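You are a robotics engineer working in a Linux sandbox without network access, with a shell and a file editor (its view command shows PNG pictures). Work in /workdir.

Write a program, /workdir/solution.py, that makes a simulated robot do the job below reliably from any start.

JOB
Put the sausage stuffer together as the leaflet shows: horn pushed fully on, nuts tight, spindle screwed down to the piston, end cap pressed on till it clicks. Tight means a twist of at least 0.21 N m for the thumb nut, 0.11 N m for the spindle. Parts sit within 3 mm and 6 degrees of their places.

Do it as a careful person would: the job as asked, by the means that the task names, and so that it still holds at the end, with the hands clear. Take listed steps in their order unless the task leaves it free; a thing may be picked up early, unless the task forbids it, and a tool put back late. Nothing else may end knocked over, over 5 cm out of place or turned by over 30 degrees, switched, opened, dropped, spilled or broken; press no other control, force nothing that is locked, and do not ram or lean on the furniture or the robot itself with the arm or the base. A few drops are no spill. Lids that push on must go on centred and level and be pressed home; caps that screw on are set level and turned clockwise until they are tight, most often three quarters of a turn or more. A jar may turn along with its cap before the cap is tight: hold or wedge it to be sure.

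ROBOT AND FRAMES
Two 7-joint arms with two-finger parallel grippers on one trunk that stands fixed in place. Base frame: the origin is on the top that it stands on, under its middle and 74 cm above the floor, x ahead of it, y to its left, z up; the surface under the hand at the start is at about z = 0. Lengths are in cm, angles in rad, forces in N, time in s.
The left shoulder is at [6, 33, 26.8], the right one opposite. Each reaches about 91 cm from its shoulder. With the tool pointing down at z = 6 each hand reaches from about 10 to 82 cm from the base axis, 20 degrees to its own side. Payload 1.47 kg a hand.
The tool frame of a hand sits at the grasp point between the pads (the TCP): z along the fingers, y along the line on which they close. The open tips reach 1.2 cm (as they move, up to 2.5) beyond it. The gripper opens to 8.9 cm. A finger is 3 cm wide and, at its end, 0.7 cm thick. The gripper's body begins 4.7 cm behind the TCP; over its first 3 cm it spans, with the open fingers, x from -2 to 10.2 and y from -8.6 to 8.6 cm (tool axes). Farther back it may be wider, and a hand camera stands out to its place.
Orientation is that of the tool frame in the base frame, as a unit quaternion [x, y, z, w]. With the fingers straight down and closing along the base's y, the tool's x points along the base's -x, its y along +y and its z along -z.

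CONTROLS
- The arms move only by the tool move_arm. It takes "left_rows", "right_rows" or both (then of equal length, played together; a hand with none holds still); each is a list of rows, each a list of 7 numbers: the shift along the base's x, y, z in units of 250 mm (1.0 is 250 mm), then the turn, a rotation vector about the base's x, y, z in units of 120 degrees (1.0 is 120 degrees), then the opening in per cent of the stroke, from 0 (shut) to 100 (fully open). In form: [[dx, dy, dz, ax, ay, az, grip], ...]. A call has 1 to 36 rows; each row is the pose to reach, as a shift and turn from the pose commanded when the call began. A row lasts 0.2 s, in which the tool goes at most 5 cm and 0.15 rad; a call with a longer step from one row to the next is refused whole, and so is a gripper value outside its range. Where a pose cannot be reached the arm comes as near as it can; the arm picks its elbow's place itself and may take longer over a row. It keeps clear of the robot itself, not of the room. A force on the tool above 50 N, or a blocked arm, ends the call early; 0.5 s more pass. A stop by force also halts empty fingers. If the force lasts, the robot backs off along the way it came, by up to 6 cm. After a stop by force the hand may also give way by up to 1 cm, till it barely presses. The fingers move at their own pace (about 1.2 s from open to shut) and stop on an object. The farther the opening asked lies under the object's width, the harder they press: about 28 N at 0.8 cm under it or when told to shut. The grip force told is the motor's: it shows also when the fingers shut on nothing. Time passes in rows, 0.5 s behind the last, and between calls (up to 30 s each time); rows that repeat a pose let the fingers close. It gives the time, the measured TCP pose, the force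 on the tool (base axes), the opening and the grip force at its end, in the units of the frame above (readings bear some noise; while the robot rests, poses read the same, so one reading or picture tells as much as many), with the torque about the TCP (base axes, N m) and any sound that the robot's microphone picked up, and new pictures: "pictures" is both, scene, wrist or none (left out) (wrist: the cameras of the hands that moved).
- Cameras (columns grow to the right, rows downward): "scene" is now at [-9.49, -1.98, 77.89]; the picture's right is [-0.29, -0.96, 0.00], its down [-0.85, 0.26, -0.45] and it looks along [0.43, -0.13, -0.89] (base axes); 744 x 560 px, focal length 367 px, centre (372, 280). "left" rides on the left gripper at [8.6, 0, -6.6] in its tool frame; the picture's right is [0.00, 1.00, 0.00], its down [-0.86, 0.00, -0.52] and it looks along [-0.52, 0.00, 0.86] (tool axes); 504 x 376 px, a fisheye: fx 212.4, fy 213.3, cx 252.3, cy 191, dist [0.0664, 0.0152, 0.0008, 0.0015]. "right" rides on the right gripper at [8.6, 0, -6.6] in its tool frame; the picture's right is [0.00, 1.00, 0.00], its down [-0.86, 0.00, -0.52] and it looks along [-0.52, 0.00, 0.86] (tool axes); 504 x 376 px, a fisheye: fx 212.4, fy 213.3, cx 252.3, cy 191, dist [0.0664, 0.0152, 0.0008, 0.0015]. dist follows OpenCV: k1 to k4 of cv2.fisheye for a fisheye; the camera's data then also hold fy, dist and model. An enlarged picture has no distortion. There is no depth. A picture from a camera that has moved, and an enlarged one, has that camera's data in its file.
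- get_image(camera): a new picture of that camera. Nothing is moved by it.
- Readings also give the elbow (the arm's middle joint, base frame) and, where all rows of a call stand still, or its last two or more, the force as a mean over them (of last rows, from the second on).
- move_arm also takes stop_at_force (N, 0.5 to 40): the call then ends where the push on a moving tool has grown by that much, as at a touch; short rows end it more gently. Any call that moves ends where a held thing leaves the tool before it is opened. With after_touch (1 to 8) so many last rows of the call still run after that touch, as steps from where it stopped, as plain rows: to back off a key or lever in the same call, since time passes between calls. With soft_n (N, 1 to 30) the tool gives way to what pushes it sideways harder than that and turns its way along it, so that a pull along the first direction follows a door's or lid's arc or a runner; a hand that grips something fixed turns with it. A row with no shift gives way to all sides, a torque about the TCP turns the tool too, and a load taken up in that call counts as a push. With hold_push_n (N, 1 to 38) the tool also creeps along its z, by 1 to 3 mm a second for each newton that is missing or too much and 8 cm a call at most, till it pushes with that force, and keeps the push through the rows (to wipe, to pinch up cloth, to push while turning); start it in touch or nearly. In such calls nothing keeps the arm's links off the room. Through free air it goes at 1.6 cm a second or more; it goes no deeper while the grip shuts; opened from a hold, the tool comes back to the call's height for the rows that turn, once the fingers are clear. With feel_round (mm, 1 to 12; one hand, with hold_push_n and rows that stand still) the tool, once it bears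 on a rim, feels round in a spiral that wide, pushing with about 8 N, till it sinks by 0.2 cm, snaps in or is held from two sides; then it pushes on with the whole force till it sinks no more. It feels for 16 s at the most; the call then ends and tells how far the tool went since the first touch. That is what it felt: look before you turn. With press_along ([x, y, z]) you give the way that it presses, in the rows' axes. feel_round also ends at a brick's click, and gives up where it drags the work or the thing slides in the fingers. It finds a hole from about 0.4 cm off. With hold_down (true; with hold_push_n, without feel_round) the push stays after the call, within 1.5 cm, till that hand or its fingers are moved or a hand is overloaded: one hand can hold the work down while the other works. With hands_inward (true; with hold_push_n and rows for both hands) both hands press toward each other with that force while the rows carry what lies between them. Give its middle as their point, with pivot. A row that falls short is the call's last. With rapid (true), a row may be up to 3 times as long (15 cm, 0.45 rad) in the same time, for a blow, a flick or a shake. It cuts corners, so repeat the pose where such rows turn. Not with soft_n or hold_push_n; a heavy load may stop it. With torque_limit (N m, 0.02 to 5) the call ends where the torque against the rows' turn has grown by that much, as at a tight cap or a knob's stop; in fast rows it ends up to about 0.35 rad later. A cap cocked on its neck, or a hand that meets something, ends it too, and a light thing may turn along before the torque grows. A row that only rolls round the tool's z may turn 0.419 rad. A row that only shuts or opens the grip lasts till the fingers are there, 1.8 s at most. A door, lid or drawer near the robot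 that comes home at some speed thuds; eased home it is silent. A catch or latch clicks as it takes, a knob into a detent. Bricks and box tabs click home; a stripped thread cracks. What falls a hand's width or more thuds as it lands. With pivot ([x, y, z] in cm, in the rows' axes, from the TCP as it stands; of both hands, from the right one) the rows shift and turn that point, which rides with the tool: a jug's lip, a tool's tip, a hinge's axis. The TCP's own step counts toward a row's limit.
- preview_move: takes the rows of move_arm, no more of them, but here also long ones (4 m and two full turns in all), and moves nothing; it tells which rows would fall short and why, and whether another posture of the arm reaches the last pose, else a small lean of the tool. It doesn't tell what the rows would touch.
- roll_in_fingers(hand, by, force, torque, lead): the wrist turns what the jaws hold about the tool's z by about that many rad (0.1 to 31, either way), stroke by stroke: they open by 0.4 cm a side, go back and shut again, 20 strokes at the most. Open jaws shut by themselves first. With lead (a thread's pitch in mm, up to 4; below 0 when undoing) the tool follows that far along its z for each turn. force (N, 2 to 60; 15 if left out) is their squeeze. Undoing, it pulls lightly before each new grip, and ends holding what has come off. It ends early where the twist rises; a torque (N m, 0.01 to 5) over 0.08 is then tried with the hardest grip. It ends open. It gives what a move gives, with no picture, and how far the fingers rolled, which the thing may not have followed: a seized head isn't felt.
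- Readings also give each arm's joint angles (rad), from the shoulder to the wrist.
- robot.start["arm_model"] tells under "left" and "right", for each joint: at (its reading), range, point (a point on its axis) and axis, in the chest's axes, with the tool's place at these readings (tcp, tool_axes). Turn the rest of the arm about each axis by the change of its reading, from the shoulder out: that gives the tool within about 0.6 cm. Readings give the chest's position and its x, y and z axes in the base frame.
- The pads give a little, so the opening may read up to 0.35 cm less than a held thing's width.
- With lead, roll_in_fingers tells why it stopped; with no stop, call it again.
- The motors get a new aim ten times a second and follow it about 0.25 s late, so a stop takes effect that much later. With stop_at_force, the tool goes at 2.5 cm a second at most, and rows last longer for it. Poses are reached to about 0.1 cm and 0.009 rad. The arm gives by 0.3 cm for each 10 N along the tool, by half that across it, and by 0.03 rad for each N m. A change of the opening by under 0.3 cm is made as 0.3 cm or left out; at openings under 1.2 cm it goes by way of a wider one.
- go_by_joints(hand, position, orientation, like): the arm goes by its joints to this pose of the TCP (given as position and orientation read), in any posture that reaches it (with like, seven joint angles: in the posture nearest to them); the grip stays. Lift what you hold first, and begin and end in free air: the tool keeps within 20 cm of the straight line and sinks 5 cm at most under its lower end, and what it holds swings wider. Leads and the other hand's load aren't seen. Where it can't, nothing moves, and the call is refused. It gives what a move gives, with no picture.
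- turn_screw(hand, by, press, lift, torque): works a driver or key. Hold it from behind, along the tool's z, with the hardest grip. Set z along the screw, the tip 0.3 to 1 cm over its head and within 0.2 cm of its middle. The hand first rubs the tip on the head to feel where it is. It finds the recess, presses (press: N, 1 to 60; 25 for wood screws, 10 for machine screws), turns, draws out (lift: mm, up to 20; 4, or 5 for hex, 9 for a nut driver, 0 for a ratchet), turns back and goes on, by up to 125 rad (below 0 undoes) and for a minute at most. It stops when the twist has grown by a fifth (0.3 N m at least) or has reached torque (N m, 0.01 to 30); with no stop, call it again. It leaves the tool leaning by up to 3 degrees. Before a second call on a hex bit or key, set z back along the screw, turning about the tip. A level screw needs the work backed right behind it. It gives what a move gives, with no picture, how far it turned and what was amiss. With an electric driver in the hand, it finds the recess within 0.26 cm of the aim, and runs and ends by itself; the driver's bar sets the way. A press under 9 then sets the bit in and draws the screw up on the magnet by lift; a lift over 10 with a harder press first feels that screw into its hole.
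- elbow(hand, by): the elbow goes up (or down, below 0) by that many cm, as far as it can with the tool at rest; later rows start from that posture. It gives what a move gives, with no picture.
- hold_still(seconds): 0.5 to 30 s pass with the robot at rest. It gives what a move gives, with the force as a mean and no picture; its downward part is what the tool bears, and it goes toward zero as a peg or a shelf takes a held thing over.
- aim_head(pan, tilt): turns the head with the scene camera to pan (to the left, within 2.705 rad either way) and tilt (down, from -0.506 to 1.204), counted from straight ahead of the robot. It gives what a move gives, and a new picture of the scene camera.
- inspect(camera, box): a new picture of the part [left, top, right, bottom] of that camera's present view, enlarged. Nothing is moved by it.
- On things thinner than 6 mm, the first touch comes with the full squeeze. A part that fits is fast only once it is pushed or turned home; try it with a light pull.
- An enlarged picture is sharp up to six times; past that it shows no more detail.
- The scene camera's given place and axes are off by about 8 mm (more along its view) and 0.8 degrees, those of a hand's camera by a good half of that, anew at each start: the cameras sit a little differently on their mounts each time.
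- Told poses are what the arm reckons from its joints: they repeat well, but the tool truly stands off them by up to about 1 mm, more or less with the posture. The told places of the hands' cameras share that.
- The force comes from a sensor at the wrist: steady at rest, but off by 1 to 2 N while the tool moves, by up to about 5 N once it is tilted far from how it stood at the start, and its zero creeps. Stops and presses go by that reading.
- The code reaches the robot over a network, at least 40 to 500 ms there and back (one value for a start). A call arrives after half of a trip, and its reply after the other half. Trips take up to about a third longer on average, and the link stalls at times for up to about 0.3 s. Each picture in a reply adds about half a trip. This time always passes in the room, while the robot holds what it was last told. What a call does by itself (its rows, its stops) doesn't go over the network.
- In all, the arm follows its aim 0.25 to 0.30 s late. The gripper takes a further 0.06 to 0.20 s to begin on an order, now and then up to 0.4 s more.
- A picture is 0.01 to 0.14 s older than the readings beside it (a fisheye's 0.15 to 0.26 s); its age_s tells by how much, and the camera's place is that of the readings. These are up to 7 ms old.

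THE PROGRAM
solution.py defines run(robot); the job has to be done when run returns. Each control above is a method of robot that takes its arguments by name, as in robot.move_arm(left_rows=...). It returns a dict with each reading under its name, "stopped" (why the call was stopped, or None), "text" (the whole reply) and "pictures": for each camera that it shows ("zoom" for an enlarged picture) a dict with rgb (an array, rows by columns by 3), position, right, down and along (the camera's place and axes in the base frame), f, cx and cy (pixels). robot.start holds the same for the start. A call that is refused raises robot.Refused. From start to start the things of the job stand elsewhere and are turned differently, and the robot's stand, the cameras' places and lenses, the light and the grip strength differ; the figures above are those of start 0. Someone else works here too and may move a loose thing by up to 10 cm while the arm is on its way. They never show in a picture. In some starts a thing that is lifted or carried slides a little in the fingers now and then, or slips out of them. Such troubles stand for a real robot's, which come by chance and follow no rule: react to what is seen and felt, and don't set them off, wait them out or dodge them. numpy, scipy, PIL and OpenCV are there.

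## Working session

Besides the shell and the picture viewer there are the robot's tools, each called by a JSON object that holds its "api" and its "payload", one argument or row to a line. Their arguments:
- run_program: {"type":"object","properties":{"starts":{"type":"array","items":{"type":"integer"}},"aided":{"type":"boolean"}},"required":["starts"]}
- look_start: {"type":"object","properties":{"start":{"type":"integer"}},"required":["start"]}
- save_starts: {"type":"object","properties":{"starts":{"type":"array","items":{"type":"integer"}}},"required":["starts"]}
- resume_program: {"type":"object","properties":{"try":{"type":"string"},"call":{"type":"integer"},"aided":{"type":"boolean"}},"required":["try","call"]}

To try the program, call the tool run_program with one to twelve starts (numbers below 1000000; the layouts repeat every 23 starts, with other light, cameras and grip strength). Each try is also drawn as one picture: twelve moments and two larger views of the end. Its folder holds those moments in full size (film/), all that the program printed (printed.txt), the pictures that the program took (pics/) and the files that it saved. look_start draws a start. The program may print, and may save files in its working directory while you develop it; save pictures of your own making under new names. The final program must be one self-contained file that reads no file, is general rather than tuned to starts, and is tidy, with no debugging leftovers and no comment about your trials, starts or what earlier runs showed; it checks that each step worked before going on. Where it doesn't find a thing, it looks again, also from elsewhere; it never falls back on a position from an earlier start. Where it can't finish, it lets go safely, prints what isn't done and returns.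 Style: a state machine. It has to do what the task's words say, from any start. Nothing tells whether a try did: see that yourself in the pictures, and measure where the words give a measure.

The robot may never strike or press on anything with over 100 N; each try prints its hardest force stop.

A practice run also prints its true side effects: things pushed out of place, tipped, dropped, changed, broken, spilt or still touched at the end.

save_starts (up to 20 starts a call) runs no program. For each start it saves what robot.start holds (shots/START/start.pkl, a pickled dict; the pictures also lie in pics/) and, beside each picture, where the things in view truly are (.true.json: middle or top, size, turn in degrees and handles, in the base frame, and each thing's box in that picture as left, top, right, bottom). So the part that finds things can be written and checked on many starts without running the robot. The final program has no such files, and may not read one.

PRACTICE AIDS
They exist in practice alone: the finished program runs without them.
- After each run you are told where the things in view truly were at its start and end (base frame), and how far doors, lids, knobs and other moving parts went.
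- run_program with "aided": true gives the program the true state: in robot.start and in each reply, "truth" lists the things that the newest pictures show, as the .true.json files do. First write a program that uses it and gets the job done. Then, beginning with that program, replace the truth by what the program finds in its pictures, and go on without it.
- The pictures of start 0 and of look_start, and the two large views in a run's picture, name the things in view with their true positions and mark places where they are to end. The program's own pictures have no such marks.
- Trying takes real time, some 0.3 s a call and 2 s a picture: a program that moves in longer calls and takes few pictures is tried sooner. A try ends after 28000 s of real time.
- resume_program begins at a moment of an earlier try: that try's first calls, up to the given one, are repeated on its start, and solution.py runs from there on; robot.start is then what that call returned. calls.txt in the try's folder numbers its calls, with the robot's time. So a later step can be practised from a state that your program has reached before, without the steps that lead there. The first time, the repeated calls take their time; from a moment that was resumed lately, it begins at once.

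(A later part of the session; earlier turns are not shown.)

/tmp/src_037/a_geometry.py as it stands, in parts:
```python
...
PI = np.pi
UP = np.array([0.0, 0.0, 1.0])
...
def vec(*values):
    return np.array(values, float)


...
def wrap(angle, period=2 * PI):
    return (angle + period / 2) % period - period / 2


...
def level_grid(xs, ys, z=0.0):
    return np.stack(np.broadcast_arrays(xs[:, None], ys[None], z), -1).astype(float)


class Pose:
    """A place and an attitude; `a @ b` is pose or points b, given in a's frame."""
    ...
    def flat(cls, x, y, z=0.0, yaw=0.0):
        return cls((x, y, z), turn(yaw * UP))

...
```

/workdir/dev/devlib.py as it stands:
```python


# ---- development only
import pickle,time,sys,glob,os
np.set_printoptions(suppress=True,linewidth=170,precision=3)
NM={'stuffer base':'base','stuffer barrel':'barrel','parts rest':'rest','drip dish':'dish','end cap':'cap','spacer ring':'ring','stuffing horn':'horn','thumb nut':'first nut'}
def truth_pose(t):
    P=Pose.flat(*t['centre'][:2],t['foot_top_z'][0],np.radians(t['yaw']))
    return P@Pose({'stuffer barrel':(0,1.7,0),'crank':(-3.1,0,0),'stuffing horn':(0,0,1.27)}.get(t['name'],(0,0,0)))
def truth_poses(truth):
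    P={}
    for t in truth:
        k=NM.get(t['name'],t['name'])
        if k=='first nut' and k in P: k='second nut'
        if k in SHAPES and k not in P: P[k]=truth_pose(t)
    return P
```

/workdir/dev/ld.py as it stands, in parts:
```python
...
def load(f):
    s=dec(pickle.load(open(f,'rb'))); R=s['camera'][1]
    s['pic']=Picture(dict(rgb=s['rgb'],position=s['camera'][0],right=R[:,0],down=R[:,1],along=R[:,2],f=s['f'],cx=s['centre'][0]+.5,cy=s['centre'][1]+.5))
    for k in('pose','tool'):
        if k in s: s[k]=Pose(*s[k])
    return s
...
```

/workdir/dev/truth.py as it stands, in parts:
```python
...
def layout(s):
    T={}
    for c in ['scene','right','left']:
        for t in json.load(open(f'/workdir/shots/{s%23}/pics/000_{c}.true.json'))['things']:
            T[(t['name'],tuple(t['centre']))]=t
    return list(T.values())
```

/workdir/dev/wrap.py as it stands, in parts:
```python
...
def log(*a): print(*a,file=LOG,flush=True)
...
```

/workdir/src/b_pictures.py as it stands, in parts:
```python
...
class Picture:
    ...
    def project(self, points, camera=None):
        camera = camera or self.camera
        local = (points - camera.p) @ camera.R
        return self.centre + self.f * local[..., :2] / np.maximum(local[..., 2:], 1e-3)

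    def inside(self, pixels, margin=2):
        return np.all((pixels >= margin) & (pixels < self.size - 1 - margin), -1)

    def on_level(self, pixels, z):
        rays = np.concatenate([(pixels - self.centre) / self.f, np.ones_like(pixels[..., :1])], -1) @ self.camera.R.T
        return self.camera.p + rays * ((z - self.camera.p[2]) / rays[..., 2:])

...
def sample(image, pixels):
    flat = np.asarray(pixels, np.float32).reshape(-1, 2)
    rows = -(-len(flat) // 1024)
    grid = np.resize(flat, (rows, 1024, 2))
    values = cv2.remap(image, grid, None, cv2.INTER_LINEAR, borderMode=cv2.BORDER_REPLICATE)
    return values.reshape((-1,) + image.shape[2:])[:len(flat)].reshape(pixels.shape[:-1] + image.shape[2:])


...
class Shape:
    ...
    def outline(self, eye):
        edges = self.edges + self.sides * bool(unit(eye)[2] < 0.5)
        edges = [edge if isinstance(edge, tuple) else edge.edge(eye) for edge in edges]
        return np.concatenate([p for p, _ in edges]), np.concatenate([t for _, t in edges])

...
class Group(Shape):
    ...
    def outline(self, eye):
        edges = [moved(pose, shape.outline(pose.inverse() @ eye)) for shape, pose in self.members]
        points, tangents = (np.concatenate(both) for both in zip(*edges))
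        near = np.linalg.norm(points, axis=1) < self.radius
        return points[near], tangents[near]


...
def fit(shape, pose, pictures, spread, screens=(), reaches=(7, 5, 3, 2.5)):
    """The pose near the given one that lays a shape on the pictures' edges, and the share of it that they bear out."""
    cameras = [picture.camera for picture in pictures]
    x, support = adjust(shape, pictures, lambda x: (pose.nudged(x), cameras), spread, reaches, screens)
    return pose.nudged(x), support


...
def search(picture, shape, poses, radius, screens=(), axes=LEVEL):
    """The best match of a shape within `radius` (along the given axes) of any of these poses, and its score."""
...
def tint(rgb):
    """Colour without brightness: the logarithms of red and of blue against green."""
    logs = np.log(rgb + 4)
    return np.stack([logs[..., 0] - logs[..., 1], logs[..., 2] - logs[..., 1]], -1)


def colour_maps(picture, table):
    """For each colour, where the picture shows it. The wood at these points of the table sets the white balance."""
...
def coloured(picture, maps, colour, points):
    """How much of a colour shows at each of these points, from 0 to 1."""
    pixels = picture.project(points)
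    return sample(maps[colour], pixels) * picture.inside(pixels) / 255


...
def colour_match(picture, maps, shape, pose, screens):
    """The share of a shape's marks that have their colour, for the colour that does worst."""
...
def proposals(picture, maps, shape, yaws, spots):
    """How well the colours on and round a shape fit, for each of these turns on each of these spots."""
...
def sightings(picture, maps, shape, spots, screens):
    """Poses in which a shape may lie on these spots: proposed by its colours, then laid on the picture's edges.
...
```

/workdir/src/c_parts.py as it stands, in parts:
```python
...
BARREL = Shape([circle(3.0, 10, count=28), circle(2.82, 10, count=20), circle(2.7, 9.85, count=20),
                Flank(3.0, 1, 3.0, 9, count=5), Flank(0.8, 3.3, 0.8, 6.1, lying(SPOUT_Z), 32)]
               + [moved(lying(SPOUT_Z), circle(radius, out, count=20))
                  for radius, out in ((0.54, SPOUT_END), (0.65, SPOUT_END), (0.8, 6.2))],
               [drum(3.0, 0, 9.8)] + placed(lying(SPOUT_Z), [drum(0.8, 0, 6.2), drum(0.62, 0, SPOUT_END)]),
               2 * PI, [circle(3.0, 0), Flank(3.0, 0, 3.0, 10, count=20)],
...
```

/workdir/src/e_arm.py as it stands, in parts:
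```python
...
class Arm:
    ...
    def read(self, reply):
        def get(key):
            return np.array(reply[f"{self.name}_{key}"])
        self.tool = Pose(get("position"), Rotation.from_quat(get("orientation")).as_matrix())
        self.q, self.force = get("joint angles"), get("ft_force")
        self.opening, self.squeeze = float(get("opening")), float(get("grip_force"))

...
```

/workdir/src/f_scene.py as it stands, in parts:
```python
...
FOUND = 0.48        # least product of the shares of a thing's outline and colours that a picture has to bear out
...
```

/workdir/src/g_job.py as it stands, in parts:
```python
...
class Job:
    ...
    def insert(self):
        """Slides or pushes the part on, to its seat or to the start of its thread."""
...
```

View /workdir/pics/s.png

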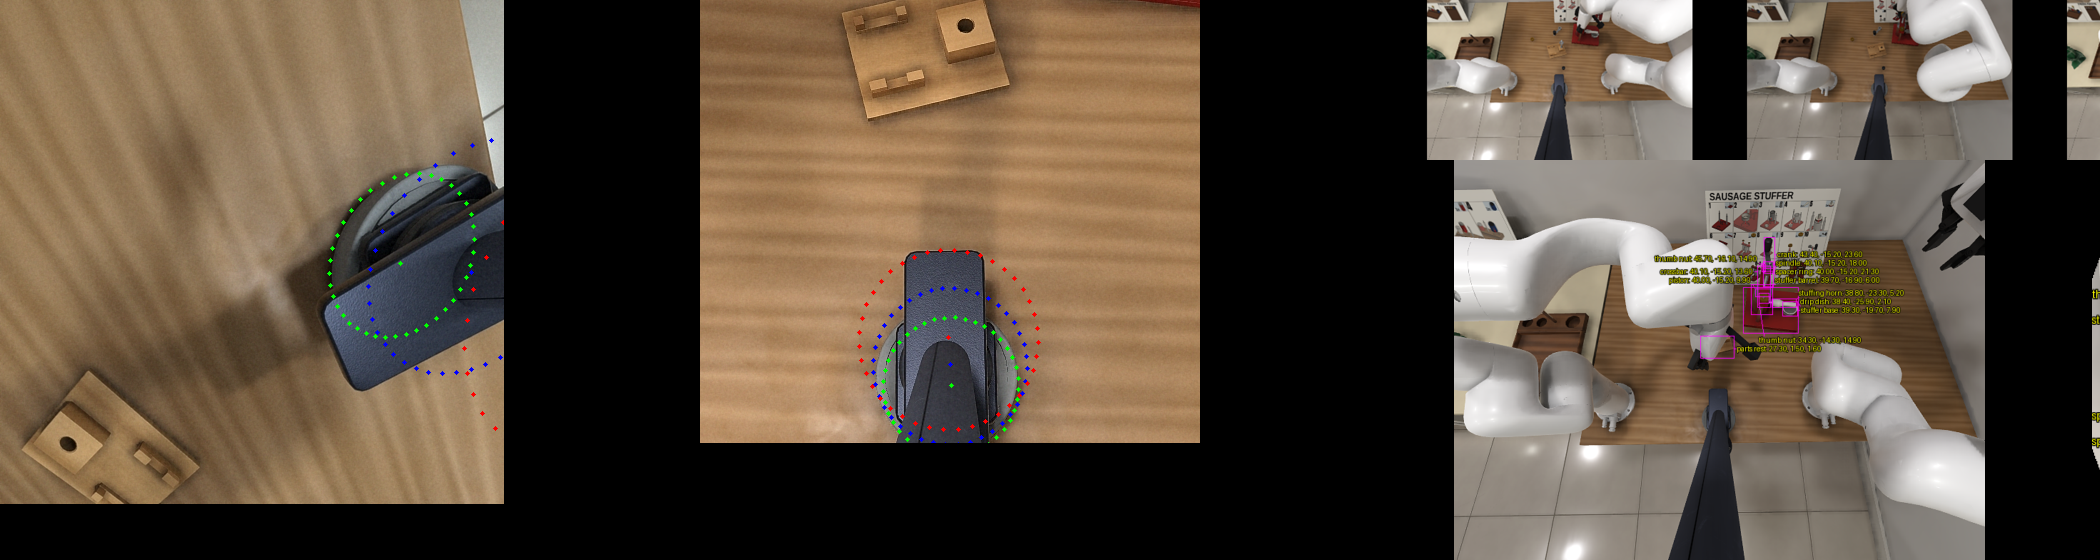

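```bash
cd /workdir && python - <<'E'
exec(open('/workdir/dev/ld.py').read())
a=load('runs/039_start1000/h0768.pkl')['pic']; b=load('runs/039_start1000/m0751.pkl')['pic']
u=b.project(vec(4,0,0)).astype(int); off=vec(u[0]-250-700,max(u[1]-330,0))
for pa,pb in (((322,299),(984,251)),((360,393),(905,251))):
    zs=np.arange(0,25,.1); A=np.array([a.on_level(vec(*pa),z) for z in zs]); B=np.array([b.on_level(vec(*pb)+off,z) for z in zs]); k=np.linalg.norm(A-B,axis=1).argmin(); print(A[k],B[k])
# barrel
s=load('runs/039_start1005/h0063.pkl'); p=s['pic']; at=vec(33.8,-17.8,0)
spots=level_grid(np.arange(-20,20,2.),np.arange(-20,20,2.)).reshape(-1,3)+at; maps=colour_maps(p,spots)
wood=np.median(tint(sample(p.smooth,p.project(spots))),0); print('wood',wood)
P=Pose.flat(*at,np.radians(94))
for c,pts in BARREL.marks.items(): print(c,(tint(sample(p.smooth,p.project(P@pts)))-wood).round(2).tolist(),sample(p.smooth,p.project(P@pts))[:,1].round(),coloured(p,maps,c,P@pts))
spots=level_grid(np.arange(-6,6,.5),np.arange(-6,6,.5)).reshape(-1,3)+at; yaws=np.arange(0,2*PI,PI/12); sc=proposals(p,maps,BARREL,yaws,spots)
for k in np.argsort(-sc.ravel())[:12]: r,i=np.unravel_index(k,sc.shape); print(spots[i][:2],round(np.degrees(yaws[r])),sc[r,i].round(2),end=' | ')
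E
```

```text
[ 6.996 -2.795 11.1  ] [ 7.23  -2.401 11.1  ]
[ 7.089  2.594 10.9  ] [ 7.398  2.865 10.9  ]
wood [ 0.272 -0.528]
meat [[0.14000000059604645, 0.09000000357627869], [0.019999999552965164, 0.029999999329447746], [-0.11999999731779099, 0.30000001192092896], [-0.11999999731779099, 0.3100000023841858], [-0.10999999940395355, 0.30000001192092896], [-0.10999999940395355, 0.2800000011920929], [-0.10999999940395355, 0.28999999165534973], [0.07999999821186066, 0.10999999940395355]] [ 12.  15.  79. 102.  98. 100.  92.  17.] [0.722 0.294 0.631 1.    1.    1.    1.    0.557]
light [[-0.25999999046325684, 0.3499999940395355], [-0.25999999046325684, 0.3499999940395355], [-0.25999999046325684, 0.3499999940395355], [-0.25999999046325684, 0.3499999940395355], [-0.25999999046325684, 0.3400000035762787]] [215. 206. 200. 195. 186.] [1. 1. 1. 1. 1.]
[ 32.3 -12.3] 0 0.83 | [ 32.3 -12.8] 45 0.78 | [ 32.3 -12.8] 0 0.76 | [ 32.3 -17.3] 90 0.76 | [ 32.8 -17.8] 90 0.75 | [ 33.3 -17.8] 90 0.75 | [ 33.8 -18.8] 105 0.75 | [ 32.8 -17.3] 90 0.75 | [ 34.3 -19.8] 120 0.73 | [ 32.8 -12.8] 0 0.73 | [ 32.8 -18.8] 105 0.73 | [ 33.8 -19.8] 120 0.72 | 
```

```bash
cd /workdir && cat > dev/t28.py <<'E'
"""upright barrel in all early hunt/survey pictures"""
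exec(open('/workdir/dev/ld.py').read()); sys.path.insert(0,'/workdir/dev'); from truth import layout
import re,os
def cases():
    if os.path.exists('/tmp/barrel_cases.pkl'): return pickle.load(open('/tmp/barrel_cases.pkl','rb'))
    out=[]
    for d in sorted(glob.glob('/workdir/runs/03[4579]*')):
        n=int(d.split('start')[1]); log=open(d+'/log.txt').read(); m=re.search(r'#(\d+) t=\S+ real=\S+ \w+ take',log); end=int(m.group(1)) if m else 999
        T=truth_poses(layout(n))['barrel']; k=0
        for f in sorted(glob.glob(d+'/[hm]0*.pkl')):
            if not 30<int(f[-8:-4])<end: continue
            try: s=load(f)
            except Exception: continue
            p=s['pic']; pts=T@BARREL.outline(50*UP)[0]
            if not p.inside(p.project(pts),5).all(): continue
            m=[fit(BARREL,search(p,BARREL,[T],1.2)[0],[p],(.5,.5,0,0,0,.1))]
            if m[0][1]>.45 and k<3: out.append((f,m[0][0].p,m[0][0].yaw,m[0][1])); k+=1
    pickle.dump(out,open('/tmp/barrel_cases.pkl','wb')); return out
def test():
    res=[]
    for f,at,yaw,sup in cases():
        p=load(f)['pic']; rng=np.random.default_rng(1)
        spots=level_grid(np.arange(-9,9,.5),np.arange(-9,9,.5)).reshape(-1,3)+at+rng.uniform(-.25,.25,3)*vec(1,1,0)
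        maps=colour_maps(p,at+level_grid(np.arange(-24,24,2.),np.arange(-24,24,2.)).reshape(-1,3))
        c=[(a*colour_match(p,maps,BARREL,R,[]),a,np.linalg.norm(R.p-at)<.6 and abs(wrap(R.yaw-yaw))<.15) for R,a in sightings(p,maps,BARREL,spots,[])]
        res.append((max([x[0] for x in c if x[2]],default=0),max([x[0] for x in c if not x[2]],default=0),sup,f[-18:]))
    print(len(res),'missed',[(r[3],round(r[0],2),round(r[2],2)) for r in res if r[0]<FOUND]); print('false',sorted([(round(r[1],2),round(r[0],2),r[3]) for r in res])[-5:]); print('median',np.median([r[0] for r in res]))
if __name__=='__main__': t=time.time(); test(); print(time.time()-t)
E
OMP_NUM_THREADS=1 python dev/t28.py | sed 's/np.float64//g'
```

```text
63 missed [('start131/h0064.pkl', (0.47), np.float32(0.56)), ('start131/h0109.pkl', (0.46), np.float32(0.57)), ('start137/h0066.pkl', (0.46), np.float32(0.65)), ('start138/h0064.pkl', (0.41), np.float32(0.46)), ('start138/m0059.pkl', 0, np.float32(0.78)), ('start139/h0062.pkl', 0, np.float32(0.62)), ('start139/h0121.pkl', 0, np.float32(0.63)), ('start140/h0068.pkl', (0.42), np.float32(0.63)), ('start141/h0129.pkl', 0, np.float32(0.76)), ('start141/m0058.pkl', 0, np.float32(0.76)), ('start144/m0059.pkl', (0.0), np.float32(0.8)), ('start100/h0090.pkl', (0.0), np.float32(0.9)), ('start102/h0066.pkl', (0.47), np.float32(0.54)), ('start102/h0118.pkl', (0.4), np.float32(0.55)), ('tart1003/h0064.pkl', 0, np.float32(0.76)), ('tart1003/h0125.pkl', 0, np.float32(0.78)), ('tart1003/h0182.pkl', 0, np.float32(0.78)), ('tart1005/h0063.pkl', (0.48), np.float32(0.67)), ('tart1005/m0058.pkl', 0, np.float32(0.82))]
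false [((0.41), 0, 'tart1003/h0182.pkl'), ((0.42), (0.51), 'start142/h0065.pkl'), ((0.46), (0.63), 'start130/m0058.pkl'), ((0.54), (0.67), 'tart1002/m0058.pkl'), ((0.63), (0.73), 'start128/m0059.pkl')]
median 0.5786615610122681
50.31050992012024
```

```bash
cd /workdir && ls . src dev && wc -l src/*.py
```

```text
.:
dev
old
pics
runs
shots
solution.py
src
start0
tab.py
tab.txt

dev:
__pycache__
build.py
devlib.py
ed.py
kin_test.py
ld.py
md.py
measure.py
mock.py
mockall.sh
mount4.pkl
pk.py
rs.py
sheet.py
show_axes.py
show_balls.py
t1.py
t10.py
t11.py
t12.py
t13.py
t14.py
t15.py
t16.py
t17.py
t18.py
t19.py
t2.py
t20.py
t21.py
t22.py
t23.py
t24.py
t25.py
t26.py
t27.py
t28.py
t3.py
t4.py
t5.py
t6.py
t7.py
t8.py
t9.py
truth.py
wrap.py
x1.py
x2.py
x3.py
x4.py
x5.py
x6.py

src:
a_geometry.py
b_pictures.py
c_parts.py
d_kinematics.py
e_arm.py
f_scene.py
g_job.py
   124 src/a_geometry.py
   414 src/b_pictures.py
   272 src/c_parts.py
   130 src/d_kinematics.py
   307 src/e_arm.py
   236 src/f_scene.py
   724 src/g_job.py
  2207 total
```

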